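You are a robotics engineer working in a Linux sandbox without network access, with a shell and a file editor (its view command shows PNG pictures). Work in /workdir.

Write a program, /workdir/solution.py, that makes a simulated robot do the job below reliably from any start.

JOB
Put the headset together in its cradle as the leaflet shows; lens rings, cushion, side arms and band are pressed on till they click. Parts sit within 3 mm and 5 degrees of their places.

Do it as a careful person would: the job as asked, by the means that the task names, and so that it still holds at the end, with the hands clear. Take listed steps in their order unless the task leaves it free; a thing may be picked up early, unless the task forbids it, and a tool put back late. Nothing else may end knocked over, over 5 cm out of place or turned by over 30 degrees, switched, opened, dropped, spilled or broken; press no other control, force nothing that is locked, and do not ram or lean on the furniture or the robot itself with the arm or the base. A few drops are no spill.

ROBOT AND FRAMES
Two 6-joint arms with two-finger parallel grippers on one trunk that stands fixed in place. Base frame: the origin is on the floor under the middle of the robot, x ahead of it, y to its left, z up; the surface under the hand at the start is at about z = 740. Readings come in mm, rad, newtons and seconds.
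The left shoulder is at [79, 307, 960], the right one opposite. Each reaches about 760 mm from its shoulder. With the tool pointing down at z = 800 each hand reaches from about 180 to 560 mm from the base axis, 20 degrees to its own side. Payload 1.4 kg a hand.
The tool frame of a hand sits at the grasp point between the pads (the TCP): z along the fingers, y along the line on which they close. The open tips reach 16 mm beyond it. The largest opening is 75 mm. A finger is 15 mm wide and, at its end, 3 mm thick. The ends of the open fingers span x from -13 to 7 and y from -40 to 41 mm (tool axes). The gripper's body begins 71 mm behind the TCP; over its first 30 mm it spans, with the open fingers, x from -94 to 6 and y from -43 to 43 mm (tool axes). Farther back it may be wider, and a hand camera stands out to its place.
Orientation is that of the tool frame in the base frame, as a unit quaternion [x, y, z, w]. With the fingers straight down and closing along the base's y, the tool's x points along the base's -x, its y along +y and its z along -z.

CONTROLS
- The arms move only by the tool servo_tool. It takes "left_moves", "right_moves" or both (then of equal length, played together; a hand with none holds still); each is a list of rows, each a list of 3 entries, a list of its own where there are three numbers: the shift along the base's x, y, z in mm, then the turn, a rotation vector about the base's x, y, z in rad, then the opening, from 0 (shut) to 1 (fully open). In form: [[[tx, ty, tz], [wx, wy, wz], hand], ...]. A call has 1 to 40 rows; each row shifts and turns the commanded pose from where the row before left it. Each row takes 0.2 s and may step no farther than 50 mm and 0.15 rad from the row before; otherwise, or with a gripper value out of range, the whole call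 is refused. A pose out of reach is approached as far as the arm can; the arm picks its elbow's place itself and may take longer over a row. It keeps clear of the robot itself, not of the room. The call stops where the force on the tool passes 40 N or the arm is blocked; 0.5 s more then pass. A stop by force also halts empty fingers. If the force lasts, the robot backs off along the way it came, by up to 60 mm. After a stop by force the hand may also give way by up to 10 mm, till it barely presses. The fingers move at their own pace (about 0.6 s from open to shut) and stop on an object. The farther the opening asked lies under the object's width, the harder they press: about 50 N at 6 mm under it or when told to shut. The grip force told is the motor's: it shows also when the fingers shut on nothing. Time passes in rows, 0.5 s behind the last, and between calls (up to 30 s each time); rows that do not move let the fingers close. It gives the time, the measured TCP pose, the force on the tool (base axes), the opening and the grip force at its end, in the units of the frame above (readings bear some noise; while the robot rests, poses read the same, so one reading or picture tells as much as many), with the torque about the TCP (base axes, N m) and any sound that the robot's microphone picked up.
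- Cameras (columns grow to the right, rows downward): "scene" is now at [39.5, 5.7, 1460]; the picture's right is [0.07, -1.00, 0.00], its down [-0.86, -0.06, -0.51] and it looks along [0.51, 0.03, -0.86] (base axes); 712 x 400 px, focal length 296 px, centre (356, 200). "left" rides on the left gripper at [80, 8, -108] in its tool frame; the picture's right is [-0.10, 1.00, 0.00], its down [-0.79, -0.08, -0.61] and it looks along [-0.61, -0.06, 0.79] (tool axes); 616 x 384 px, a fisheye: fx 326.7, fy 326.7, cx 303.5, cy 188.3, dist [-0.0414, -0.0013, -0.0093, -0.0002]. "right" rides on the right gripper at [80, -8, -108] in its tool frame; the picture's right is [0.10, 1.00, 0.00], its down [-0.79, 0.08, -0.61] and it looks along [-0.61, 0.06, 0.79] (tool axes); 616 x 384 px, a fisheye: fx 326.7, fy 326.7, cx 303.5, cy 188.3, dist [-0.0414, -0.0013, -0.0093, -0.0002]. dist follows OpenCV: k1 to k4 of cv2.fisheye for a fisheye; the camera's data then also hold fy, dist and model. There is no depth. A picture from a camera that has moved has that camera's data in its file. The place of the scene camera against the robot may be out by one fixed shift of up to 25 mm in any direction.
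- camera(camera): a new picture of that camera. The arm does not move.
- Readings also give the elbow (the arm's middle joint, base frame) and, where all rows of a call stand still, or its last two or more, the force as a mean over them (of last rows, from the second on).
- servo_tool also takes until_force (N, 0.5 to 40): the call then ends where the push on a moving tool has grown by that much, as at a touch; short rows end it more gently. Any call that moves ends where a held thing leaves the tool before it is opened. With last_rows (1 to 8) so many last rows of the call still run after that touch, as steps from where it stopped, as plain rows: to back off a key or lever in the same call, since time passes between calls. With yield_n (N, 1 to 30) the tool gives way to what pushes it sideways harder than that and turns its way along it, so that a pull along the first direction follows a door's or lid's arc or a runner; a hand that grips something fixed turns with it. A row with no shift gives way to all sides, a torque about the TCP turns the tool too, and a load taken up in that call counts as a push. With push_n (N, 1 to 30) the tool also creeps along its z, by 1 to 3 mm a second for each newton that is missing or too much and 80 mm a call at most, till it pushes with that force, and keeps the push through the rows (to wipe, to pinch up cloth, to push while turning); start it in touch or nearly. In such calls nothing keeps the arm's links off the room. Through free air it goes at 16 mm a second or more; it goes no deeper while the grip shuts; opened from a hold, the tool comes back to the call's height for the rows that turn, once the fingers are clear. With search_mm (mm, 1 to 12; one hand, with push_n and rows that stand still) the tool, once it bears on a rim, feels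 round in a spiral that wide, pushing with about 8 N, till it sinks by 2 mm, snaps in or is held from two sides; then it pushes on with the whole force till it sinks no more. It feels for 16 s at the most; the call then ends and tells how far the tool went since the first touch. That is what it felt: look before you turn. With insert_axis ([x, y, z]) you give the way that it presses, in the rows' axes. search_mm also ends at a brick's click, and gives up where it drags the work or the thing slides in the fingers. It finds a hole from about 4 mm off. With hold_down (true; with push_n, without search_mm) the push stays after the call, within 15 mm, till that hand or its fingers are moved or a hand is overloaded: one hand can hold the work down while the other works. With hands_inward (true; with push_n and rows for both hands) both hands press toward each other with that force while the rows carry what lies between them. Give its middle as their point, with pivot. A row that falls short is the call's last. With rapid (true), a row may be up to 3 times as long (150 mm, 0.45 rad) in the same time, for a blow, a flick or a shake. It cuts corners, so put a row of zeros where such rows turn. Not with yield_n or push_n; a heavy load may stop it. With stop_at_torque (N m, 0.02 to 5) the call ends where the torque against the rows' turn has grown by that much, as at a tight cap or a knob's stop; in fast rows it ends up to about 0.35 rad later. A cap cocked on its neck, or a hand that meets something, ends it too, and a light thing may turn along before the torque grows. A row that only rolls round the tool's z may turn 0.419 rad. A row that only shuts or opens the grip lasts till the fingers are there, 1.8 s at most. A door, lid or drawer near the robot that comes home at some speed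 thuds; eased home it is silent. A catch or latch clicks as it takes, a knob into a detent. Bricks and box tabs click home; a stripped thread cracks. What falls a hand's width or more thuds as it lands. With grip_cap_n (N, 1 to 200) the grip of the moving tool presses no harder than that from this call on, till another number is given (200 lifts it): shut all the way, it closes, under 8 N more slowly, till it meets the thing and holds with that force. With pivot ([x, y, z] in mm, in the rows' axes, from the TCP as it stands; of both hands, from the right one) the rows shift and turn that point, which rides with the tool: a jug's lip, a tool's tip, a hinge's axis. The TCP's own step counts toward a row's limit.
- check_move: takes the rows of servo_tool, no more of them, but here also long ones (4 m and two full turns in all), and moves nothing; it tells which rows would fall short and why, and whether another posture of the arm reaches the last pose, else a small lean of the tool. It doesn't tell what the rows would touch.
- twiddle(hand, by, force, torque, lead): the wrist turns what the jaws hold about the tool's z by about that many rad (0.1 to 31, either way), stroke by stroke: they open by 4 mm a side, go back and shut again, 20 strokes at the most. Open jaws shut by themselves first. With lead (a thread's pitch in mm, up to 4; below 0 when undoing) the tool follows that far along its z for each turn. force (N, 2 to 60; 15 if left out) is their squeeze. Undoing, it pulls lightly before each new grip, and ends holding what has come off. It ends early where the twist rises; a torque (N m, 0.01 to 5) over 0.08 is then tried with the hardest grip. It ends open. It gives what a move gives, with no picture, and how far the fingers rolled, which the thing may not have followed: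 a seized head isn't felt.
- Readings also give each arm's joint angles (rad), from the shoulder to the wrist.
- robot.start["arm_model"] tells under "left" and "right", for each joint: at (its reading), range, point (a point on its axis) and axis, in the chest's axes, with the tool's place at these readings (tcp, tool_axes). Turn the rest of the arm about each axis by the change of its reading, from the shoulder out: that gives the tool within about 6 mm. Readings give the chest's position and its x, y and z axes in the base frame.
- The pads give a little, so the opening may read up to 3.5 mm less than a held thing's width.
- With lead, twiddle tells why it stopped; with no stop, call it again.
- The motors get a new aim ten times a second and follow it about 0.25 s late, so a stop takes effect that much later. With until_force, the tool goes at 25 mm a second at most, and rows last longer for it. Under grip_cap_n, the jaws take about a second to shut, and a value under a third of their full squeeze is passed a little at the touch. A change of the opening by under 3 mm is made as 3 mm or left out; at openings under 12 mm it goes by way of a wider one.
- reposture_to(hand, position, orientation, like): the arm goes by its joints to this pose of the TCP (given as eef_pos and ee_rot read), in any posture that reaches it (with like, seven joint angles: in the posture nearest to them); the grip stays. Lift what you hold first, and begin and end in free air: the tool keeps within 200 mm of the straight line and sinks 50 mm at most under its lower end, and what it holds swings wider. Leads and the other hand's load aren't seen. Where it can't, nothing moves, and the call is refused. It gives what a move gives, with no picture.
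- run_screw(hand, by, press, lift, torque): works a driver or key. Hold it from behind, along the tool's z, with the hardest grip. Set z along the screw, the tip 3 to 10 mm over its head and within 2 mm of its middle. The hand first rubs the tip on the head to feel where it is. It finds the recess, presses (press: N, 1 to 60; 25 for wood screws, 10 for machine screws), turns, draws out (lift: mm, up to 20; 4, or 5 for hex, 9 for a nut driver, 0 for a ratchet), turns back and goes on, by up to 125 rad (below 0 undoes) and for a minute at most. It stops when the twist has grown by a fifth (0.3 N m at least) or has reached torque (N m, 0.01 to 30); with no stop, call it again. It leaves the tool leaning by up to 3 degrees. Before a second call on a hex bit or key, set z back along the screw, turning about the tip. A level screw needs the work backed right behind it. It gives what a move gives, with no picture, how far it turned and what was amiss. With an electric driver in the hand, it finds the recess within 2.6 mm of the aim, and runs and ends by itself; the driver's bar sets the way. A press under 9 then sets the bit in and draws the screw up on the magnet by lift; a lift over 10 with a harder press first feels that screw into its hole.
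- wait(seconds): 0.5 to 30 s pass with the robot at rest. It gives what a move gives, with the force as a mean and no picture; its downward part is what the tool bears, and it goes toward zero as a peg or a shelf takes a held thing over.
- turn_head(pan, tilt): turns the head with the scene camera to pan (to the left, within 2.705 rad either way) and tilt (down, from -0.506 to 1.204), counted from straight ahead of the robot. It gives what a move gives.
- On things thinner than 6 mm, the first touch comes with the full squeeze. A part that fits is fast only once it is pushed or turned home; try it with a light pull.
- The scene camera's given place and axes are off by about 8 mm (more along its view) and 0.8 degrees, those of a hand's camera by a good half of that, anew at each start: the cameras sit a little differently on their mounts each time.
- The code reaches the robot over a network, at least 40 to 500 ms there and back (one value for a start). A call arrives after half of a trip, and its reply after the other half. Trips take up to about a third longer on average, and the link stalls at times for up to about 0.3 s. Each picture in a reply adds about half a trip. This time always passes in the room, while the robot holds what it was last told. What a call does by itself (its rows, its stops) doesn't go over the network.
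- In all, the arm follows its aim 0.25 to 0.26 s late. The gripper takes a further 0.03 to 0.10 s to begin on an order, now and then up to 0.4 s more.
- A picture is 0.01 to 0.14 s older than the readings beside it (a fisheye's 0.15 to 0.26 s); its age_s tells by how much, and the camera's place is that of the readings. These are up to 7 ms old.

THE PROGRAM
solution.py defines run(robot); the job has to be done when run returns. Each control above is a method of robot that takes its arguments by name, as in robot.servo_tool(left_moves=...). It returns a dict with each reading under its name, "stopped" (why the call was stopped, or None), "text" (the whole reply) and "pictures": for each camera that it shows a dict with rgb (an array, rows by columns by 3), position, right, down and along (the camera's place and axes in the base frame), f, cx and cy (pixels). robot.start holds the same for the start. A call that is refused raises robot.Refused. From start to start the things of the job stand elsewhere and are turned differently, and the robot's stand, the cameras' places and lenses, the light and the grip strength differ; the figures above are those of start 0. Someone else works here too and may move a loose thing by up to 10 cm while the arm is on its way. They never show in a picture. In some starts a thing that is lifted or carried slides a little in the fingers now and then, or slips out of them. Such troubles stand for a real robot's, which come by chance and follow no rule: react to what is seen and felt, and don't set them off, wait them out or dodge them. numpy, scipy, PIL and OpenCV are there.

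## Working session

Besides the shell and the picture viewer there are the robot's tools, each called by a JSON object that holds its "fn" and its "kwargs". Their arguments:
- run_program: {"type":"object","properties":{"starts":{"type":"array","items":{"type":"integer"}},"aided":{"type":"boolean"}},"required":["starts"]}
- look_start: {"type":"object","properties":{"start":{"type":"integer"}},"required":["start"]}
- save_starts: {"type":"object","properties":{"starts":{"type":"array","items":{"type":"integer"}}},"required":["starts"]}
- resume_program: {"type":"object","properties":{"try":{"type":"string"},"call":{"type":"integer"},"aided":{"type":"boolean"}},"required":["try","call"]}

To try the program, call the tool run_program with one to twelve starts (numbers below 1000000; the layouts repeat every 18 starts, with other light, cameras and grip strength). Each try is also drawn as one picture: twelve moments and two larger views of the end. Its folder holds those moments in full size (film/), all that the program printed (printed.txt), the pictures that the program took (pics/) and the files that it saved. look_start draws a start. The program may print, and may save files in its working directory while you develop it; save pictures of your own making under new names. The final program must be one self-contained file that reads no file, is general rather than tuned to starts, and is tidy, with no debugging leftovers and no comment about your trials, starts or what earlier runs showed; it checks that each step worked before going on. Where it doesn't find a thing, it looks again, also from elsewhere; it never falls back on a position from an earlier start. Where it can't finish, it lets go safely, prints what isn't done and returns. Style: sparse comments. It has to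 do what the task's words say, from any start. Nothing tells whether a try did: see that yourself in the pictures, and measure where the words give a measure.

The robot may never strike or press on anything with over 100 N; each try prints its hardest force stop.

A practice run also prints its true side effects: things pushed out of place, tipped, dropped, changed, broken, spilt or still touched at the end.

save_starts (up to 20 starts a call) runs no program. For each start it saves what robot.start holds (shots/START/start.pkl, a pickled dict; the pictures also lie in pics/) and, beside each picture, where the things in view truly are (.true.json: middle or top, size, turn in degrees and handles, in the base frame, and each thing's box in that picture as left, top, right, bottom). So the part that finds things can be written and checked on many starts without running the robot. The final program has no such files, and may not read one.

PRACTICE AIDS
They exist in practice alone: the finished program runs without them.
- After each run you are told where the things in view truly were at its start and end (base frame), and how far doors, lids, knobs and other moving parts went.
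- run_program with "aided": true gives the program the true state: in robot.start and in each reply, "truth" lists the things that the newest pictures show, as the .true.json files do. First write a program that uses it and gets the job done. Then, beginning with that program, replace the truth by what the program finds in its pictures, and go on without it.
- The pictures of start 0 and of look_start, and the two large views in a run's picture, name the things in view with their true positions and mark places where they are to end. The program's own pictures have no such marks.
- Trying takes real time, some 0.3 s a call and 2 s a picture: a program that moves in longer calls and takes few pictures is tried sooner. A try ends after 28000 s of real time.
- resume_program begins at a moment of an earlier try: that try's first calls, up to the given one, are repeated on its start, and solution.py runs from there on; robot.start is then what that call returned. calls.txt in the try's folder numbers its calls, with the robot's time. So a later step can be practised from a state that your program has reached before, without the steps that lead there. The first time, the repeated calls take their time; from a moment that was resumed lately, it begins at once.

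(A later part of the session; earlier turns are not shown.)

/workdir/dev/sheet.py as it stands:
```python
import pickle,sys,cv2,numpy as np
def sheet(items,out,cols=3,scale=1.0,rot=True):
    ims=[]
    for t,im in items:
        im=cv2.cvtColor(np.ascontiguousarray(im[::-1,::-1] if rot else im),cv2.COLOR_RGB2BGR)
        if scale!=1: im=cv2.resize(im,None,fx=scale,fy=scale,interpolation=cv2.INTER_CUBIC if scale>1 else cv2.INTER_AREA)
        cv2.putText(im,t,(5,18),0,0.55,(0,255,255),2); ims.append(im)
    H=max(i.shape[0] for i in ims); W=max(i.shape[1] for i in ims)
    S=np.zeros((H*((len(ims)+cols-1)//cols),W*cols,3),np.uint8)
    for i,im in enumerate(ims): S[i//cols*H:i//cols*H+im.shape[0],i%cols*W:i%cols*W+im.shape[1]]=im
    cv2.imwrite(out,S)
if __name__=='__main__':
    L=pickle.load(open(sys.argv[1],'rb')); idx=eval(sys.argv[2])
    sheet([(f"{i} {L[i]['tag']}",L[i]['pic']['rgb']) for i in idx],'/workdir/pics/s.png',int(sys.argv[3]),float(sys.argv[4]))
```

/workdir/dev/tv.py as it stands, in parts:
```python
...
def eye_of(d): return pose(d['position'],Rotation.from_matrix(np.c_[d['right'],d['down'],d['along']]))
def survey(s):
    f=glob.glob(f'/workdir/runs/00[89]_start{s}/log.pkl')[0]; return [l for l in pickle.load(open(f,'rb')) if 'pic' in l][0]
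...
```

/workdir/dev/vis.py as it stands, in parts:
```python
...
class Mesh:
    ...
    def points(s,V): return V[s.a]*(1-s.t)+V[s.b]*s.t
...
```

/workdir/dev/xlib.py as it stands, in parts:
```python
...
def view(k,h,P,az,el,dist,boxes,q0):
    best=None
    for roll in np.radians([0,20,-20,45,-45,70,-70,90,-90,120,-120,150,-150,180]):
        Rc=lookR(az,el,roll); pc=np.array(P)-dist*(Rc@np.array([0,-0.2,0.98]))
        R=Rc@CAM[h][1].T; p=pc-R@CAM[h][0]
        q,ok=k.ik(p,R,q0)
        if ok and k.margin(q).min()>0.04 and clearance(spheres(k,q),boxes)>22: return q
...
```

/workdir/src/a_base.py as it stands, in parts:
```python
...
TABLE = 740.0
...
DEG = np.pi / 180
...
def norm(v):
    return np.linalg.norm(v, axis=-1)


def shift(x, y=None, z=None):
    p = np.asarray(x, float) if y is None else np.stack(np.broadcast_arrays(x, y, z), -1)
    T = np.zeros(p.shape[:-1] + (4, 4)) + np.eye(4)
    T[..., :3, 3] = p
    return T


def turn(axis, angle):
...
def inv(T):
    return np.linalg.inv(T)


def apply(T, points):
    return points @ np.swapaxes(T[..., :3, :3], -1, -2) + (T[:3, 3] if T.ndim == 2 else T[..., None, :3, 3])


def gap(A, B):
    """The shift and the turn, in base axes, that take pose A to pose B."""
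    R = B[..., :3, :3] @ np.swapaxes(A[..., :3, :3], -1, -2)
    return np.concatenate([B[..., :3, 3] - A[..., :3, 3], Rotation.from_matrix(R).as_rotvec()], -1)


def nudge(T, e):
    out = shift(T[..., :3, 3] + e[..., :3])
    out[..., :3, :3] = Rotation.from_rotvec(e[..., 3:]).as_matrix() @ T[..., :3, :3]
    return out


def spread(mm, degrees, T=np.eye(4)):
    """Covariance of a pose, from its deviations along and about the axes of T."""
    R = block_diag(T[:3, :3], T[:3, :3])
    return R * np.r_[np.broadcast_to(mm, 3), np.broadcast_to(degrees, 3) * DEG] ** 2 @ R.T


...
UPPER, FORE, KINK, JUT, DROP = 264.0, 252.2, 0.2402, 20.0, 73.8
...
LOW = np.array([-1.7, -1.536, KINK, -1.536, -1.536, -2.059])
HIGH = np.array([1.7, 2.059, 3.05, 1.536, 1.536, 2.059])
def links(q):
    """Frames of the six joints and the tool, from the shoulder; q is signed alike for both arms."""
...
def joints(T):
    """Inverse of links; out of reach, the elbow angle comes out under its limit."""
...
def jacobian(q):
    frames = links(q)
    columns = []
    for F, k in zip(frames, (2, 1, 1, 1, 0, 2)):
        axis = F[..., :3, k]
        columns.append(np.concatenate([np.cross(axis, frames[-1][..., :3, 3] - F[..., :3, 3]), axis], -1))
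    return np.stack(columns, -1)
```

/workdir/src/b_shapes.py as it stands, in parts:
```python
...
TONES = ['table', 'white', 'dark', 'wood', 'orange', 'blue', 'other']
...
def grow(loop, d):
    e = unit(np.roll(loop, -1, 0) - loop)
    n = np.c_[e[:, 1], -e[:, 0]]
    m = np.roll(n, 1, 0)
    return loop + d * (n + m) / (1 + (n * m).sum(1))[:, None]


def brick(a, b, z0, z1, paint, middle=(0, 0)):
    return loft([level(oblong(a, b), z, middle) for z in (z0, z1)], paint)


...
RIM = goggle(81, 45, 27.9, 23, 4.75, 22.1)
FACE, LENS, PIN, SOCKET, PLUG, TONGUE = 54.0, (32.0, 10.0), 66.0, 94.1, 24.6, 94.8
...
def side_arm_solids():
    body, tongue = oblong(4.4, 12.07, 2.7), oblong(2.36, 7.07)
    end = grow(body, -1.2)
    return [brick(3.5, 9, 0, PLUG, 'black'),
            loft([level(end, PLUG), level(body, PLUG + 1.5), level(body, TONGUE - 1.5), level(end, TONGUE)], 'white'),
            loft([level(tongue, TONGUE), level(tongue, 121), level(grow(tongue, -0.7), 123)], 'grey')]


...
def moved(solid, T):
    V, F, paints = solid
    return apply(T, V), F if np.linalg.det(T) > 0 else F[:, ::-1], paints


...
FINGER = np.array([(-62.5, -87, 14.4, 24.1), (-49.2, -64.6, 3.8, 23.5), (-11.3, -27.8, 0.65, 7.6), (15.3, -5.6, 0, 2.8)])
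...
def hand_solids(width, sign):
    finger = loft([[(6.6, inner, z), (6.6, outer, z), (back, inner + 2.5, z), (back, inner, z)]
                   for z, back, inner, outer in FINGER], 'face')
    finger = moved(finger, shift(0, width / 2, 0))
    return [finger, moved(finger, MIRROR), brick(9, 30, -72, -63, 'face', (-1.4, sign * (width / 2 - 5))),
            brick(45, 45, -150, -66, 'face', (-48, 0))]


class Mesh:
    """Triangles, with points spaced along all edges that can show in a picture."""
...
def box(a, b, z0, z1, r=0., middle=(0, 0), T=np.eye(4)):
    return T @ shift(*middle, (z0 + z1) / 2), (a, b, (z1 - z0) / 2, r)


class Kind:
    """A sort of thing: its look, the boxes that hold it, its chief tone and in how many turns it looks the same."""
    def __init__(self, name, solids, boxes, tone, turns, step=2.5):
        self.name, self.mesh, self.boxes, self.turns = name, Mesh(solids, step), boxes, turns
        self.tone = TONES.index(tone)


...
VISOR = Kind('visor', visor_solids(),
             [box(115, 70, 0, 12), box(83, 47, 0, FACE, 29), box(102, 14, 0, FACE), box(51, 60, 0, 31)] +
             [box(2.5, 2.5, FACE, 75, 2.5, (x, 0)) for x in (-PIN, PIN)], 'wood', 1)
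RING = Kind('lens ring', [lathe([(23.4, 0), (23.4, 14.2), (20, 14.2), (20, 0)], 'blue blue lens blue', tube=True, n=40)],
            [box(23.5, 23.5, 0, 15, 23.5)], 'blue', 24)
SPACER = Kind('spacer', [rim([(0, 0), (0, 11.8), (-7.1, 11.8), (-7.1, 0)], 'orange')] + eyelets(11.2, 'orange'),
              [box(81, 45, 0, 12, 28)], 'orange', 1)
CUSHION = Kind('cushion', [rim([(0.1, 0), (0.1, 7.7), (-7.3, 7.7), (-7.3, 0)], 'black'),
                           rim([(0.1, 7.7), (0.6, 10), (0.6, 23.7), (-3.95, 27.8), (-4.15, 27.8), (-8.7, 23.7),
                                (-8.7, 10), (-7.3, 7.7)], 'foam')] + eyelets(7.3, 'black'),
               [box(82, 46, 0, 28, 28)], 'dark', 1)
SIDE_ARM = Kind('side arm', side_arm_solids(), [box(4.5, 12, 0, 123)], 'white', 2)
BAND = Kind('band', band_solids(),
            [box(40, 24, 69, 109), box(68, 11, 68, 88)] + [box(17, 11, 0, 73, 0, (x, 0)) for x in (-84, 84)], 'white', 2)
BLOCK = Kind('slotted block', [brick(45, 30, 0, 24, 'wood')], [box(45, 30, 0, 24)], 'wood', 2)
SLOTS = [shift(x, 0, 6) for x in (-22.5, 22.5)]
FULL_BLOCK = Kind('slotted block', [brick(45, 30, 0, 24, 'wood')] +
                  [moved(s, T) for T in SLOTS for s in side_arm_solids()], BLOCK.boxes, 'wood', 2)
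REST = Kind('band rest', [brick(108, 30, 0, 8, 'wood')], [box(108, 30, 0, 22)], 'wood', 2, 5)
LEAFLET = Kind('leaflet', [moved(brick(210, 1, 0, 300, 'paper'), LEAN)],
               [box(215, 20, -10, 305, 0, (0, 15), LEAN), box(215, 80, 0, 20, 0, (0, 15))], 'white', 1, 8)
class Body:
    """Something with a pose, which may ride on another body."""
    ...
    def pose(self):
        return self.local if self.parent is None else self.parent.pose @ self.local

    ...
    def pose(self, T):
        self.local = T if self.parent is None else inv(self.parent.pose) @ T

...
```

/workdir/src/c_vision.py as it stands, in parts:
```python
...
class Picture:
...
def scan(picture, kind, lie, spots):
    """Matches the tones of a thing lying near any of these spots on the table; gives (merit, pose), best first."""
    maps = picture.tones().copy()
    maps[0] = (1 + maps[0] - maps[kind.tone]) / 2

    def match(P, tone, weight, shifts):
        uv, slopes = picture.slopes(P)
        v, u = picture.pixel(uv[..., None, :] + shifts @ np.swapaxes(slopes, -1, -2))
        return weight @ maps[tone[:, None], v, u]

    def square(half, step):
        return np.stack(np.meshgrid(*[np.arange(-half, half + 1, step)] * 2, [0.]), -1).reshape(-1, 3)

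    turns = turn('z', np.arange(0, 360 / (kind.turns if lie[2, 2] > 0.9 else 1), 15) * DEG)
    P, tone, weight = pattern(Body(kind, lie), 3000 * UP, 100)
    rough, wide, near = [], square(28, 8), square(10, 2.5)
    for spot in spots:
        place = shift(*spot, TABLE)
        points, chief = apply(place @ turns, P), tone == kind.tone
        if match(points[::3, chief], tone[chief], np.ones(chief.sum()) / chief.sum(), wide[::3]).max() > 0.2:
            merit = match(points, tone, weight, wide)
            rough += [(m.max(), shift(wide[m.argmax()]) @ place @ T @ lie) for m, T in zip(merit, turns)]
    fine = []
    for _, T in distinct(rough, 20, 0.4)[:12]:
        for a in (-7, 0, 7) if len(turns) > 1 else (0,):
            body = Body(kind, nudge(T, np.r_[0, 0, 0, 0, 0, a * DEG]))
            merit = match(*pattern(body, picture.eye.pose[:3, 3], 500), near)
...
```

```bash
cd /workdir/src && python3 - <<'EOF'
s=open('b_shapes.py').read()
s=s.replace('''        self.name, self.mesh, self.boxes, self.turns = name, Mesh(solids, step), boxes, turns
        self.tone = TONES.index(tone)
''','''        self.name, self.solids, self.boxes, self.tone, self.turns = name, solids, boxes, tone, turns
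        self.mesh = Mesh(solids, step)
        self.alike = turn('z', np.arange(turns) * 2 * np.pi / turns)
''')
s=s.replace('''FULL_BLOCK = Kind('slotted block', [brick(45, 30, 0, 24, 'wood')] +
                  [moved(s, T) for T in SLOTS for s in side_arm_solids()], BLOCK.boxes, 'wood', 2)
''','''FULL_BLOCK = Kind('slotted block', BLOCK.solids + [moved(s, T) for T in SLOTS for s in SIDE_ARM.solids], [], 'wood', 2)
''')
open('b_shapes.py','w').write(s)
s=open('c_vision.py').read()
s=s.replace("    maps[0] = (1 + maps[0] - maps[kind.tone]) / 2\n","    own = TONES.index(kind.tone)\n    maps[0] = (1 + maps[0] - maps[own]) / 2\n").replace("tone == kind.tone","tone == own")
s=s.replace('''    turns = turn('z', np.arange(0, 360 / (kind.turns if lie[2, 2] > 0.9 else 1), 15) * DEG)
''','''    yaws = np.arange(-135, -44, 10) if kind is LEAFLET else np.arange(0, 360 / (kind.turns if lie[2, 2] > 0.9 else 1), 15)
    turns = turn('z', yaws * DEG)
''')
open('c_vision.py','w').write(s)
EOF
cat > d_arm.py <<'EOF'
from c_vision import *
#CUT

# ---------------------------------------------------------------- arms

OPEN = 75.0
PARK = np.array([1.3, -0.2, 1.75, 1.45, 0, 0])
MOUNT = {'left': pose([80, 7.9, -107.6], Rotation.from_rotvec([-0.496, -0.548, 1.603])),
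         'right': pose([80, -7.9, -107.6], Rotation.from_rotvec([-0.534, -0.485, 1.417]))}

# The true tool is off its reading by joint offsets and a shift, by a part that varies with posture, and by play.
OFFSET_DOUBT = np.diag(np.r_[np.array([2.5, 1, 1.2, 2, 2.2, 2]) * DEG, 15, 15, 3] ** 2)
BEND_DOUBT, PLAY_DOUBT = spread(2.5, 0.5), spread(0.5, 0.15)


def nearness(a, b):
    return np.exp(-0.5 * (((a[:, None] - b) / [0.9, 0.5, 0.6, 0.8, 0.8, 1.2]) ** 2).sum(-1))


def finger_points(width):
    z = np.array([15.5, 11, 6, 0, -7, -15, -25, -37, -49, -60])
    back, inner, outer = (np.interp(z, FINGER[:, 0], FINGER[:, k]) for k in (1, 2, 3))
    front = np.full(len(z), 6.6)
    rows = [(front, inner), (front, outer), (back, inner), (back, inner + 2.8), ((front + back) / 2, (inner + outer) / 2 + 1.4)]
    one = np.vstack([np.c_[x, y + width / 2, z] for x, y in rows])
    return np.vstack([one, one * [1, -1, 1]])


# Spheres (x, y, z, radius) round the gripper's body, its camera and the wrist.
HAND = np.array([(x, y, -82, 17) for x in (-80, -56, -32, -8) for y in (-32, -11, 11, 32)] +
                [(-44, 0, -125, 45), (-44, 0, -165, 42), (15, 0, -120, 20), (50, 0, -120, 20), (88, 0, -119, 27)])


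class Arm:
    def __init__(self, robot, name):
        self.robot, self.name, self.sign = robot, name, 1 if name == 'left' else -1
        axis = robot.start['arm_model'][name]['point'][0]
        self.shoulder = shift(np.add(robot.start['chest position'], [axis[0], axis[1], 0]))
        self.park = PARK * [self.sign, 1, 1, 1, 1, 1]
        self.tool = Body(None, np.eye(4))
        self.eye = Body(None, MOUNT[name], self.tool)
        self.offsets, self.sightings, self.held = np.zeros(9), [], None
        self.opening, self.width = OPEN, -9.
        self.read(robot.start)

    def read(self, reply):
        self.reply = reply
        self.reading = pose(reply[self.name + '_eef_pos'], Rotation.from_quat(reply[self.name + '_ee_rot']))
        self.q = joints(inv(self.shoulder) @ self.reading)
        self.tool.pose = nudge(self.forward(self.q), self.bend(self.q))
        if abs(reply[self.name + '_width'] - self.width) > 0.2:
            self.width = reply[self.name + '_width']
            self.tool.mesh = Mesh(hand_solids(self.width, self.sign), 1.5)

    def forward(self, q):
        return shift(self.offsets[6:]) @ self.shoulder @ links(q + self.offsets[:6])[-1]

    def solve(self, T):
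        return joints(inv(shift(self.offsets[6:]) @ self.shoulder) @ T) - self.offsets[:6]

    def aim(self, T):
        return self.solve(nudge(T, -self.bend(self.solve(T))))

    def sensitivity(self, Q):
        J = jacobian(Q + self.offsets[:6])
        return np.concatenate([J, np.broadcast_to(np.eye(6, 3), (len(Q), 6, 3))], -1).reshape(-1, 9)

    def bend(self, q):
        if not self.sightings:
            return np.zeros(6)
        near = nearness(q[None], np.array([s[0] for s in self.sightings]))[0]
        return BEND_DOUBT @ (near @ self.weights) + near[-1] ** 4 * PLAY_DOUBT @ self.weights[-1]

    def kernel(self, Q):
        J = self.sensitivity(Q)
        return J @ OFFSET_DOUBT @ J.T + np.kron(nearness(Q, Q), BEND_DOUBT) + np.kron(np.eye(len(Q)), PLAY_DOUBT)

    def doubt(self):
        """Covariance of the tool's true pose where the arm now stands."""
        K = self.kernel(np.array([self.q] + [s[0] for s in self.sightings]))
        return K[:6, :6] - K[:6, 6:] @ self.gain @ K[6:, :6] if self.sightings else K

    def learn(self, weight, pull):
        """Takes in a sighting of the tool's true pose, as in Gaussian process regression."""
        self.sightings = self.sightings[-59:] + [(self.q, self.tool.pose, weight, pull)]
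        Q, seen, weights, pulls = (np.array(x) for x in zip(*self.sightings))
        W = block_diag(*weights)
        for _ in range(2):
            J = self.sensitivity(Q)
            spreader = inv(W @ self.kernel(Q) + np.eye(len(W)))
            alpha = spreader @ (W @ (gap(self.forward(Q), seen).ravel() + J @ self.offsets) + pulls.ravel())
            self.offsets = OFFSET_DOUBT @ J.T @ alpha
        self.gain, self.weights = spreader @ W, alpha.reshape(-1, 6)
        self.read(self.reply)

    def spheres(self, q, width):
        """Spheres round the fingers, then round the rest of the hand and the arm, for many postures."""
        frames = [shift(self.offsets[6:]) @ self.shoulder @ F for F in links(q + self.offsets[:6])]
        fingers = finger_points(width)
        shoulder, elbow, wrist = (frames[k][..., None, :3, 3] for k in (1, 2, 3))
        t = np.linspace(0, 1, 6)[:, None]
        centres = [apply(frames[-1], np.vstack([fingers, HAND[:, :3]])), elbow + t * (wrist - elbow),
                   shoulder + t[2:5] * (elbow - shoulder)]
        return np.concatenate(centres, -2), np.r_[np.zeros(len(fingers)), HAND[:, 3], np.full(9, 45)]

    def play(self, path, **options):
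        """Runs the arm through these postures, one to a row."""
        T = links(np.vstack([self.q, path]))[-1]
        rows = [[e[:3].tolist(), e[3:].tolist(), self.opening / OPEN] for e in gap(T[:-1], T[1:])]
        for i in range(0, len(rows), 40):
            self.read(self.robot.servo_tool(**{self.name + '_moves': rows[i:i + 40]}, **options))
            if self.reply['stopped']:
                break
        return self.reply['stopped']

    def line(self, T, step=8., **options):
        e = gap(self.tool.pose, T)
        n = int(max(norm(e[:3]) / step, norm(e[3:]) / 0.06)) + 1
        return self.play([self.aim(nudge(self.tool.pose, e * t)) for t in np.arange(1, n + 1) / n], **options)

    def settle(self, T, points, tolerance, slack=1.5, tries=5):
        """Works against the joints' friction till these points of the tool are where pose T puts them."""
        for _ in range(tries):
            miss = apply(T, points) - apply(self.tool.pose, points)
            low = miss[:, 2].mean()
            if norm(miss[:, :2]).max() < tolerance and np.abs(miss[:, 2]).max() < slack:
                return True
            if self.line(shift(0, 0, -low * (abs(low) < slack / 2)) @ T):
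                break
        return False

    def grip(self, opening, rows=1, **options):
        self.opening = float(np.clip(opening, 0, OPEN))
        return self.play([self.q] * rows, **options)


def room(q):
    """How far postures are from the nearest joint limit, in rad."""
    return np.minimum(q - LOW - [0, 0, 0.3, 0, 0, 0], HIGH - q).min(-1)


def strain(q):
    """A cost for postures near the limits, a stretched arm above all."""
    return 0.15 / (np.maximum(room(q), 0) + 0.1) + 0.5 / np.maximum(q[..., 2] - KINK, 0.1) ** 2


def box_distance(points, T, size):
    d = np.abs(apply(inv(T), points)) - (size[0] - size[3], size[1] - size[3], size[2])
    side = norm(np.maximum(d[..., :2], 0)) + np.minimum(np.maximum(d[..., 0], d[..., 1]), 0) - size[3]
    return np.hypot(np.maximum(side, 0), np.maximum(d[..., 2], 0)) + np.minimum(np.maximum(side, d[..., 2]), 0)


BENCH = box(150, 430, 0, 905)


class Obstacles:
    """The table, the robot's bench, things, and the other arm in some postures. The fingers may touch one thing."""

    def __init__(self, things, other=None, postures=None, touch=None):
        self.boxes = [(b.pose @ T, size, b is touch) for b in things for T, size in b.kind.boxes] + [(*BENCH, False)]
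        self.balls = np.zeros((0, 4))
        if other:
            centres, radii = other.spheres(np.atleast_2d(other.q if postures is None else postures), other.width)
            keep = (radii > 0) | (np.arange(len(radii)) % 3 == 0)
            self.balls = np.vstack([np.c_[c[keep], np.maximum(radii[keep], 5)] for c in centres])

    def distance(self, points, radii=0., fingers=0, pad=0.):
        """The least distance of each set of spheres, of which the first few are fingers; exact up to 60 mm."""
        radii = np.broadcast_to(radii, points.shape[1])
        least = np.minimum((points[..., 2] - radii).min(1) - TABLE, 60)
        low, high = (points - radii[:, None]).min(1), (points + radii[:, None]).max(1)

        def near(middle, extent):
            return np.flatnonzero(norm(np.maximum(np.maximum(low - middle, middle - high) - extent, 0)) < least)

        for T, size, touched in self.boxes:
            i, k = near(T[:3, 3], np.abs(T[:3, :3]) @ size[:3]), fingers * touched
            least[i] = np.minimum(least[i], (box_distance(points[i, k:], T, size) - radii[k:]).min(1))
        for ball in self.balls:
            i = near(ball[:3], ball[3] + pad)
            least[i] = np.minimum(least[i], (norm(points[i] - ball[:3]) - radii).min(1) - ball[3] - pad)
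        return least

    def clearance(self, arm, q, width, load=None):
        centres, radii = arm.spheres(q, width)
        least = self.distance(centres, radii, (radii == 0).sum(), 15)
        own = norm(centres[:, :-9] - arm.shoulder[:3, 3]) - radii[:-9] - 70
        if load is not None:
            least = np.minimum(least, self.distance(apply(arm.forward(q), load), pad=15))
        return np.minimum(least, own.min(1))


def route(arm, goal, obstacles, margin):
    """Postures, one to a row, that lead to the goal clear of the obstacles, slowly where they are near."""
    load = arm.held and apply(arm.held.local, arm.held.mesh.P[::len(arm.held.mesh.P) // 120 + 1])
    width = max(arm.width, arm.opening)
    ends = obstacles.clearance(arm, np.array([arm.q, goal]), width, load)

    def lifted(q, a):
        return np.clip(q + a * np.array([0, -1, 0.25, 0.75, 0, 0]), np.minimum(q, LOW + 0.1), np.maximum(q, HIGH - 0.1))

    def dense(corners, step):
        Q = np.vstack([np.linspace(a, b, 40) for a, b in zip(corners, corners[1:])])
        e = gap(*(lambda T: (T[:-1], T[1:]))(links(Q)[-1]))
        s = np.r_[0, np.cumsum(np.maximum(norm(e[:, :3]), 280 * norm(e[:, 3:])) + 1e-9)]
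        t = np.linspace(0, s[-1], int(s[-1] / step) + 2)
        return np.stack([np.interp(t, s, x) for x in Q.T], -1), t

    rng = np.random.default_rng(0)
    lifts = (0, 0.08, 0.16, 0.3, 0.5)
    ways = [[arm.q, lifted(arm.q, a), lifted(goal, b), goal] for a in lifts for b in lifts]
    ways.sort(key=lambda way: np.abs(np.diff(way, axis=0)).sum())
    for k in range(150):
        a, b = rng.choice(lifts[:3], 2)
        via = lifted((arm.q + goal) / 2, rng.uniform(0, 0.7)) + rng.normal(size=6) * (0.1 + k / 400)
        ways.append([arm.q, lifted(arm.q, a), np.clip(via, LOW + 0.4, HIGH - 0.1), lifted(goal, b), goal])
    for way in ways:
        Q, s = dense(way, 12)
        clear = obstacles.clearance(arm, Q, width, load)
        if (clear >= np.minimum(margin, np.minimum(ends[0] + 0.15 * s, ends[1] + 0.15 * (s[-1] - s)) - 1)).all():
            pace = np.minimum(np.clip(0.7 * clear, 7, 36), 10 + 0.5 * np.minimum(s, s[-1] - s))
            time = np.r_[0, np.cumsum(np.diff(s) / np.minimum(pace[1:], pace[:-1]))]
            rows = np.linspace(0, time[-1], int(time[-1]) + 2)[1:]
            return np.stack([np.interp(rows, time, x) for x in Q.T], -1)
EOF
cat > e_plan.py <<'EOF'
from d_arm import *
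#CUT

# ---------------------------------------------------------------- grasps and views

DOWN = turn('y', np.pi)


def low_grasp(x, y, heading, tilt):
    """Fingers on either side of a low wall, leaning along it, their tips just above its foot."""
    z = 2.5 + 3.5 * np.cos(tilt) + max(5.1 * np.sin(tilt), -7.1 * np.sin(tilt))
    return shift(x, y, z) @ turn('z', heading) @ turn('y', -tilt) @ DOWN @ shift(-1.5, 0, -12)


def ring_grasps():
    return [(low_grasp(0, 0, 0, t * DEG), 46.8, (t / 30) ** 2) for t in range(-25, 46, 5)]


def rim_grasps(width):
    wall = grow(RIM, -3.55)
    sites = [(*(wall[i] + wall[i + 1]) / 2, np.arctan2(*(wall[i + 1] - wall[i])[::-1]), 0.) for i in (28, 30)]
    sites += [(x, y, 0., 0.3) for x, y in ((0, 41.45), (-38, -41.45), (38, -41.45))]
    for sx, sy, a in [(sx, sy, a * DEG) for sx in (-1, 1) for sy in (-1, 1) for a in (25, 45, 65)]:
        n = np.array([sx * np.cos(a), sy * np.sin(a)])
        sites.append((*(np.array([53.1 * sx, 17.1 * sy]) + 24.35 * n), np.arctan2(n[0], -n[1]), 1.2))
    return [(low_grasp(x, y, heading + flip, t * DEG), width, cost + (t / 30) ** 2)
            for x, y, heading, cost in sites for flip in (0, np.pi) for t in range(-20, 46, 5)]


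def grasps_round(site, depth, width, cost):
    return [(site @ turn('y', -t * DEG) @ DOWN @ shift(1, 0, -depth), width, cost + (t / 70) ** 2)
            for t in np.arange(-135, 136, 7.5)]


class Handling:
    """How a part is taken and put on: its grasps, how wide the fingers open, and how deep it engages."""

    def __init__(self, grasps, gape, engage, guides, press):
        self.grasps, self.widths, self.costs = (np.array(x) for x in zip(*grasps))
        self.gape, self.engage, self.guides, self.press = gape, engage, np.array(guides, float), press


PINS = [(-PIN, 0, 0), (PIN, 0, 0)]
HANDLING = {
    RING: Handling(ring_grasps(), 14, 9.2, [(0, -20, 0), (0, 20, 0)], 25),
    SPACER: Handling(rim_grasps(7.1), 16, 21, PINS, 8),
    CUSHION: Handling(rim_grasps(9.), 16, 9, PINS, 25),
    SIDE_ARM: Handling(grasps_round(shift(0, 0, 82) @ turn('z', np.pi / 2), 5, 8.8, 0) +
                       grasps_round(shift(0, 0, 82), 5, 24.1, 0.5) + grasps_round(shift(0, 0, 82), 12.5, 24.1, 2),
                       14, 25, [(0, -9, 0), (0, 9, 0)], 25),
    BAND: Handling(grasps_round(shift(0, 0, 97), 5, 42.6, 0) +
                   [g for flip in (1, -1) for g in grasps_round(shift(0, 0, 89) @ turn('x', flip * np.pi / 2), 3, 39, 2)],
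                   18, 28, [(-94.4, 0, 0), (94.4, 0, 0)], 25)}


def withdrawn(kind, T):
    """The tool's pose just clear of a part that it grasps at T."""
    if kind in (SIDE_ARM, BAND):
        return T @ shift(0, 0, -55)
    return shift(0, 0, 22 + kind.mesh.V[:, 2].max()) @ T


def rate(arm, part, T, index, obstacles, gape, rise):
    """The cost of each of these grasps on the part at pose T, and the tool's pose for it."""
    kind, handling = part.kind, HANDLING[part.kind]
    tools = T @ kind.alike[:, None] @ handling.grasps[index]
    back = withdrawn(kind, tools)
    Q = arm.solve(np.stack([tools, 0.7 * tools + 0.3 * back, back, shift(0, 0, rise) @ tools]))
    cost = np.where(room(Q).min(0) > 0.07, strain(Q).max(0), np.inf)
    for width in np.unique(handling.widths[index]):
        ok = np.isfinite(cost) & (handling.widths[index] == width)
        if ok.any():
            postures = Q[:, ok].reshape(-1, 6)
            centres, radii = arm.spheres(postures, width + gape)
            tips = (radii == 0) & (np.arange(len(radii)) % 10 < 5)
            tight = obstacles.distance(centres[:, tips], 0., tips.sum() - 1).reshape(4, -1).min(0)
            wide = obstacles.distance(centres[:, ~tips], radii[~tips], ((radii == 0) & ~tips).sum()).reshape(4, -1).min(0)
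            cost[ok] += np.where((tight > 1.5) & (wide > 6), 2 / np.maximum(tight, 1) + 12 / np.maximum(wide, 1), np.inf)
    best = cost.argmin(0), np.arange(len(index))
    return cost[best], tools[best]


def viewpoints(arm, points, obstacles, blockers, distances, merit):
    """Postures from which the hand camera sees these points, best first; merit rates the direction of the view."""
    az, el, distance, roll = (x.ravel() for x in np.meshgrid(np.arange(-180, 180, 15) * DEG, np.arange(20, 71, 10) * DEG,
                                                             distances, np.arange(-90, 91, 22.5) * DEG))
    ahead = np.c_[np.cos(el) * np.cos(az), np.cos(el) * np.sin(az), -np.sin(el)]
    eyes = shift(points.mean(0) - distance[:, None] * ahead) @ turn('z', az) @ turn('y', np.pi / 2 + el) @ \
        turn('z', roll + np.pi / 2) @ turn('x', -0.22)
    Q = arm.solve(eyes @ inv(arm.eye.local))
    seen = apply(inv(eyes), points)
    framed = (np.abs(seen[..., 0]) < 0.85 * seen[..., 2]) & (np.abs(seen[..., 1]) < 0.55 * seen[..., 2])
    i = np.flatnonzero((room(Q) > 0.1) & framed.all(1))
    cost = 0.4 * strain(Q[i]) + distance[i] / 100 + 0.1 * np.abs(Q[i] - arm.q).sum(1) - merit(ahead[i])
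    i, cost = i[np.argsort(cost)[:500]], np.sort(cost)[:500]
    clear = obstacles.clearance(arm, Q[i], OPEN)
    i, cost, clear = i[clear > 22], cost[clear > 22], clear[clear > 22]
    t = np.linspace(0.12, 0.95, 14)[:, None, None, None]
    sight = points + t * (eyes[i, None, :3, 3] - points)
    free = blockers.distance(np.moveaxis(sight, 0, 2).reshape(-1, len(t), 3)).reshape(len(i), len(points)) > 2
    return Q[i[np.argsort(cost + 15 / clear + 4 * (1 - free.mean(1)))]]
EOF
cat > /workdir/dev/tplan.py <<'EOF'
import sys,pickle,time; sys.path.insert(0,'/workdir/src')
from e_plan import *
np.set_printoptions(precision=2,suppress=True,linewidth=200)
class R: start=pickle.load(open('/workdir/shots/0/start.pkl','rb'))
W=pickle.load(open('worlds.pkl','rb')); K={k.name:k for k in(VISOR,RING,SPACER,CUSHION,BAND,BLOCK,REST,LEAFLET)}
arms=[Arm(R,'left'),Arm(R,'right')]
SEATS=[(RING,shift(-32,10,54)),(RING,shift(32,10,54)),(SPACER,shift(0,0,54)),(CUSHION,shift(0,0,66)),(SIDE_ARM,shift(-SOCKET,0,29.6)),(SIDE_ARM,shift(SOCKET,0,29.6)),(BAND,shift(0,0,124.5))]
from tv import *
spots=[(x,y) for x in np.arange(600,900,64) for y in np.arange(-300,500,64)]
for s in map(int,sys.argv[1:]) if sys.argv[1:] else range(18):
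    things=[]
    for n,T in W[s]:
        if n=='leaflet':
            l=survey(s); p=Picture(l['pic'],Body(None,eye_of(l['pic']))); T=scan(p,LEAFLET,np.eye(4),spots)[0][1]
        if not any(b.kind.name==n and norm(b.pose[:3,3]-T[:3,3])<20 for b in things): things.append(Body(K[n],T))
    blk=[b for b in things if b.kind==BLOCK][0]; things+=[Body(SIDE_ARM,T,blk) for T in SLOTS]; vis=[b for b in things if b.kind==VISOR][0]
    todo=[b for b in things if b.kind in HANDLING]; line=f'{s:2d} v{vis.pose[0,3]:.0f},{vis.pose[1,3]:.0f}'; t0=time.time()
    for kind,seat in SEATS:
        h=HANDLING[kind]; idx=np.arange(len(h.grasps)); opts=[]
        for part in [b for b in todo if b.kind==kind]:
            for arm in arms:
                c1,T1=rate(arm,part,part.pose,idx,Obstacles(things,touch=part),h.gape,30)
                g=Body(kind,vis.pose@seat); c2,T2=rate(arm,part,g.pose,idx,Obstacles([b for b in things if b is not part]+[g],touch=g),8,h.engage+18)
                c=c1+c2+h.costs; k=c.argmin(); opts.append((c[k],arm.name[0],int(np.degrees(np.arcsin(np.clip(-h.grasps[k][2,0],-1,1)))),h.widths[k],part,(c1+h.costs).min(),(c2+h.costs).min()))
        o=min(opts,key=lambda x:x[0]); part=o[4]
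        line+=f' |{kind.name[:4]} '+(f'{o[1]}{o[0]:.1f} t{o[2]}'+(f' w{o[3]:.0f}' if kind in(SIDE_ARM,BAND) else '') if o[0]<99 else 'VIA '+'/'.join(f'{x[1]}{x[5]:.0f},{x[6]:.0f}' for x in opts[:2]))
        todo.remove(part); part.parent=vis; part.local=seat
    print(line,f'{time.time()-t0:.1f}s',flush=True)
EOF
cd /workdir/dev; export OMP_NUM_THREADS=1; time python3 tplan.py
```

```text
 0 v500,-30 |lens r4.5 t30 |lens r4.9 t25 |spac l4.3 t25 |cush l5.5 t-4 |side r3.7 t45 w9 |side r2.9 t45 w24 |band VIA linf,3/r4,2 0.4s
 1 v500,-30 |lens r4.5 t30 |lens r5.8 t30 |spac r3.8 t20 |cush l5.1 t30 |side r4.2 t45 w24 |side r2.9 t37 w24 |band r3.5 t60 w43 0.4s
 2 v500,19 |lens l4.2 t25 |lens r4.7 t25 |spac l5.3 t25 |cush l4.3 t20 |side l3.1 t52 w9 |side r2.6 t30 w9 |band r4.3 t60 w43 0.4s
 3 v500,70 |lens l3.9 t20 |lens l4.9 t30 |spac l3.7 t15 |cush l3.9 t10 |side l3.4 t52 w24 |side r3.0 t52 w24 |band VIA linf,2/rinf,3 0.5s
 4 v500,70 |lens l3.9 t20 |lens r5.7 t35 |spac l4.0 t15 |cush l4.0 t15 |side l3.3 t52 w24 |side r2.5 t45 w9 |band r3.9 t67 w43 0.4s
 5 v500,119 |lens l3.9 t20 |lens l6.2 t25 |spac l3.7 t15 |cush l3.8 t10 |side l4.6 t45 w9 |side r3.0 t52 w24 |band r4.3 t67 w43 0.5s
 6 v500,20 |lens l4.2 t25 |lens r4.5 t25 |spac l3.9 t20 |cush l5.0 t30 |side l3.2 t60 w9 |side r2.9 t45 w24 |band r3.7 t60 w43 0.5s
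 7 v500,120 |lens l3.8 t15 |lens r5.8 t40 |spac l3.6 t15 |cush l3.7 t10 |side l5.5 t60 w24 |side r3.2 t60 w24 |band r4.3 t67 w43 0.5s
 8 v549,20 |lens l5.0 t30 |lens r5.3 t35 |spac l5.4 t30 |cush l5.2 t30 |side l3.5 t60 w9 |side r2.6 t37 w9 |band r5.2 t75 w43 0.4s
 9 v499,170 |lens l4.5 t30 |lens r6.8 t45 |spac l3.6 t10 |cush l4.3 t0 |side l4.7 t37 w9 |side r3.4 t60 w24 |band l5.2 t0 w39 0.4s
10 v549,119 |lens l4.8 t30 |lens l5.4 t30 |spac l3.9 t20 |cush l8.7 t25 |side l4.3 t52 w9 |side r3.8 t60 w24 |band l4.7 t0 w39 0.4s
11 v500,169 |lens l3.6 t15 |lens l4.2 t20 |spac l3.5 t10 |cush l4.1 t15 |side l3.5 t37 w24 |side r3.0 t52 w9 |band VIA l4,4/r1,3 0.5s
12 v500,69 |lens l4.0 t20 |lens r5.1 t30 |spac l4.1 t15 |cush l3.9 t-9 |side l3.1 t52 w9 |side r3.0 t30 w9 |band r4.1 t67 w43 0.5s
13 v599,69 |lens l5.7 t35 |lens l6.4 t40 |spac l6.5 t-14 |cush VIA l6,4/rinf,5 |side l7.1 t75 w9 |side r4.1 t45 w9 |band VIA linf,3/r1,3 0.3s
14 v599,69 |lens l5.7 t35 |lens l6.4 t40 |spac l5.0 t30 |cush l5.8 t30 |side l4.0 t67 w9 |side r3.1 t52 w9 |band r4.3 t0 w39 0.3s
15 v499,169 |lens l3.5 t0 |lens l4.0 t20 |spac l3.6 t10 |cush l5.0 t30 |side l3.5 t37 w9 |side r3.2 t60 w24 |band r6.9 t67 w43 0.4s
16 v499,70 |lens l4.0 t20 |lens r5.3 t35 |spac l3.7 t15 |cush l4.0 t10 |side l3.7 t52 w24 |side r2.6 t37 w9 |band r4.0 t67 w43 0.4s
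17 v500,70 |lens l4.2 t20 |lens r6.5 t35 |spac l4.1 t-4 |cush l3.9 t10 |side l3.2 t45 w9 |side r2.9 t52 w24 |band r4.3 t67 w43 0.4s
real	0m12.867s
user	0m12.542s
sys	0m0.231s
```

```bash
cat > /workdir/dev/treach.py <<'EOF'
import sys,pickle,time; sys.path.insert(0,'/workdir/src')
from e_plan import *
import e_plan,d_arm
np.set_printoptions(precision=2,suppress=True,linewidth=200)
class R: start=pickle.load(open('/workdir/shots/0/start.pkl','rb'))
arm=Arm(R,'right')
def table(kind):
  h=HANDLING[kind]; idx=np.arange(len(h.grasps))
  for r in (350,450,480,510,540,570,600,630,660,690):
    line=f'{r}'
    for yaw in range(0,180,10):
        b=Body(kind,shift(60+r,-300,740)@turn('z',yaw*DEG)); c,T=rate(arm,b,b.pose,idx,Obstacles([b],touch=b),h.gape,25); c=c+h.costs
        line+=f' {min(c.min(),99):4.1f}'+('p' if h.widths[c.argmin()]==39 else ' ')
    print(line)
table(BAND); table(CUSHION)
h=HANDLING[BAND]; T=shift(596,-338,740)@turn('z',83*DEG)@BAND.alike[:,None]@h.grasps
Q=arm.solve(T).reshape(-1,6); o=np.argsort(-room(Q))[:12]
for i in o: print(i%len(h.grasps),h.widths[i%len(h.grasps)],Q[i],room(Q[i]),room(arm.solve(withdrawn(BAND,T.reshape(-1,4,4)[i]))))
EOF
cd /workdir/dev; export OMP_NUM_THREADS=1; time python3 treach.py
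```

```text
350  0.8   0.8   0.8   0.8   0.8   0.8   0.8   0.9   0.9   0.9   0.9   0.9   0.8   0.8   0.8   0.8   0.8   0.8 
450  0.9   0.9   0.9   1.0   1.0   1.0   1.1   1.2   1.3   1.4   1.3   1.2   1.1   1.0   1.0   1.0   0.9   0.9 
480  1.0   1.0   1.0   1.0   1.1   1.1   1.3   1.4   1.8   2.5   1.8   1.4   1.3   1.1   1.1   1.0   1.0   1.0 
510  1.1   1.1   1.1   1.2   1.2   1.3   1.5   1.7   4.7  99.0   4.7   1.7   1.5   1.3   1.2   1.2   1.1   1.1 
540  1.2   1.2   1.2   1.3   1.4   1.5   1.8   3.0   4.7p  4.7p 99.0   3.0   1.8   1.5   1.4   1.3   1.2   1.2 
570  1.4   1.4   1.4   1.5   1.6   1.8   2.4   3.4p  3.7p  4.3p  3.9p  3.7p  2.4   1.8   1.6   1.5   1.4   1.4 
600  1.5   1.6   1.6   1.7   1.9   2.3   3.0   3.2p  3.4p  3.8p  3.7p  3.5p  3.0   2.3   1.9   1.7   1.6   1.6 
630  1.8   1.8   1.9   2.0   2.3   2.8   3.2p  3.2p  3.3p  3.4p  3.5p  3.3p  3.2p  2.8   2.3   2.0   1.9   1.8 
660  2.1   2.1   2.2   2.4   2.8   3.3p  3.2p  3.2p  3.2p  3.3p  3.3p  3.2p  3.2p  3.2p  2.8   2.4   2.2   2.1 
690  2.5   2.5   2.7   3.1   3.7p  3.5p  3.4p  3.3p  3.2p  3.2p  3.2p  3.2p  3.2p  3.2p  3.3p  3.1   2.7   2.5 
350  1.6   1.6   1.6   1.7   1.7   1.7   1.7   1.7   1.7   1.6   1.6   1.6   1.6   1.5   1.5   1.6   1.6   1.8 
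450  2.0   2.1   2.1   2.1   2.2   2.3   2.4   2.2   2.0   1.9   2.0   2.0   2.0   2.0   1.9   1.8   1.9   2.0 
480  2.1   2.2   2.3   2.3   2.4   2.6   2.8   2.3   2.1   2.0   2.1   2.1   2.2   2.2   2.2   2.1   2.0   2.1 
510  2.3   2.4   2.5   2.6   2.8   3.0   2.9   2.4   2.3   2.3   2.3   2.4   2.4   2.4   2.5   2.5   2.5   2.4 
540  2.6   2.7   2.9   3.1   3.1   3.2   3.1   2.6   2.6   2.9   3.0   3.0   2.9   2.8   2.8   2.9   2.9   2.9 
570  2.9   3.1   3.3   3.4   3.5   3.5   3.5   3.3   3.9   4.1   4.0   4.0   3.6   3.4   3.3   3.3   3.3   3.4 
600  3.3   3.5   3.8   4.2   4.0   4.5   4.2   4.4   4.4   4.6   4.7   4.5   4.6   4.1   3.9   3.8   3.8   3.9 
630  3.9   4.1   4.5   4.7   4.9   5.1   5.3   5.1   5.1   5.2   5.4   5.5   5.7   5.1   4.8   4.5   4.5   4.5 
660  4.5   5.1   5.2   5.3   5.7   6.2   6.6   6.4   6.3   6.4   6.7   7.0   9.1   6.6   6.1   5.8   5.5   5.1 
690  5.8   6.2   6.4   6.6   7.4   8.7  99.0  99.0  99.0  99.0  99.0  99.0  99.0  99.0  99.0  99.0   7.3   6.4 
48 39.0 [-0.4   1.27  1.52 -1.22  1.19 -1.57] 0.31611574512088025 0.23293515674717868
72 39.0 [-0.4   1.27  1.52 -1.22  1.19 -1.57] 0.31611574512088003 0.2329351567471789
86 39.0 [ 0.26  1.26  1.55 -1.24 -1.16  1.57] 0.2969849062707046 0.2242371356934003
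110 39.0 [ 0.26  1.26  1.55 -1.24 -1.16  1.57] 0.2969849062707044 0.2242371356934001
85 39.0 [ 0.26  1.31  1.41 -1.15 -1.3   1.57] 0.2367183206429242 0.12893312570283766
109 39.0 [ 0.26  1.31  1.41 -1.15 -1.3   1.57] 0.2367183206429242 0.12893312570283832
49 39.0 [-0.39  1.22  1.65 -1.31  1.05 -1.57] 0.22953085242016158 0.13809897487919498
73 39.0 [-0.39  1.22  1.65 -1.31  1.05 -1.57] 0.22953085242016158 0.13809897487919476
87 39.0 [ 0.25  1.22  1.68 -1.32 -1.02  1.57] 0.21175357404699757 0.11518637608633497
47 39.0 [-0.4   1.33  1.37 -1.13  1.33 -1.57] 0.20854487629638152 0.10135697634738006
71 39.0 [-0.4   1.33  1.37 -1.13  1.33 -1.57] 0.20854487629638085 0.10135697634738006
50 39.0 [-0.37  1.19  1.77 -1.39  0.91 -1.57] 0.14918954934346806 0.03365787887402272
real	0m1.923s
user	0m1.746s
sys	0m0.172s
```

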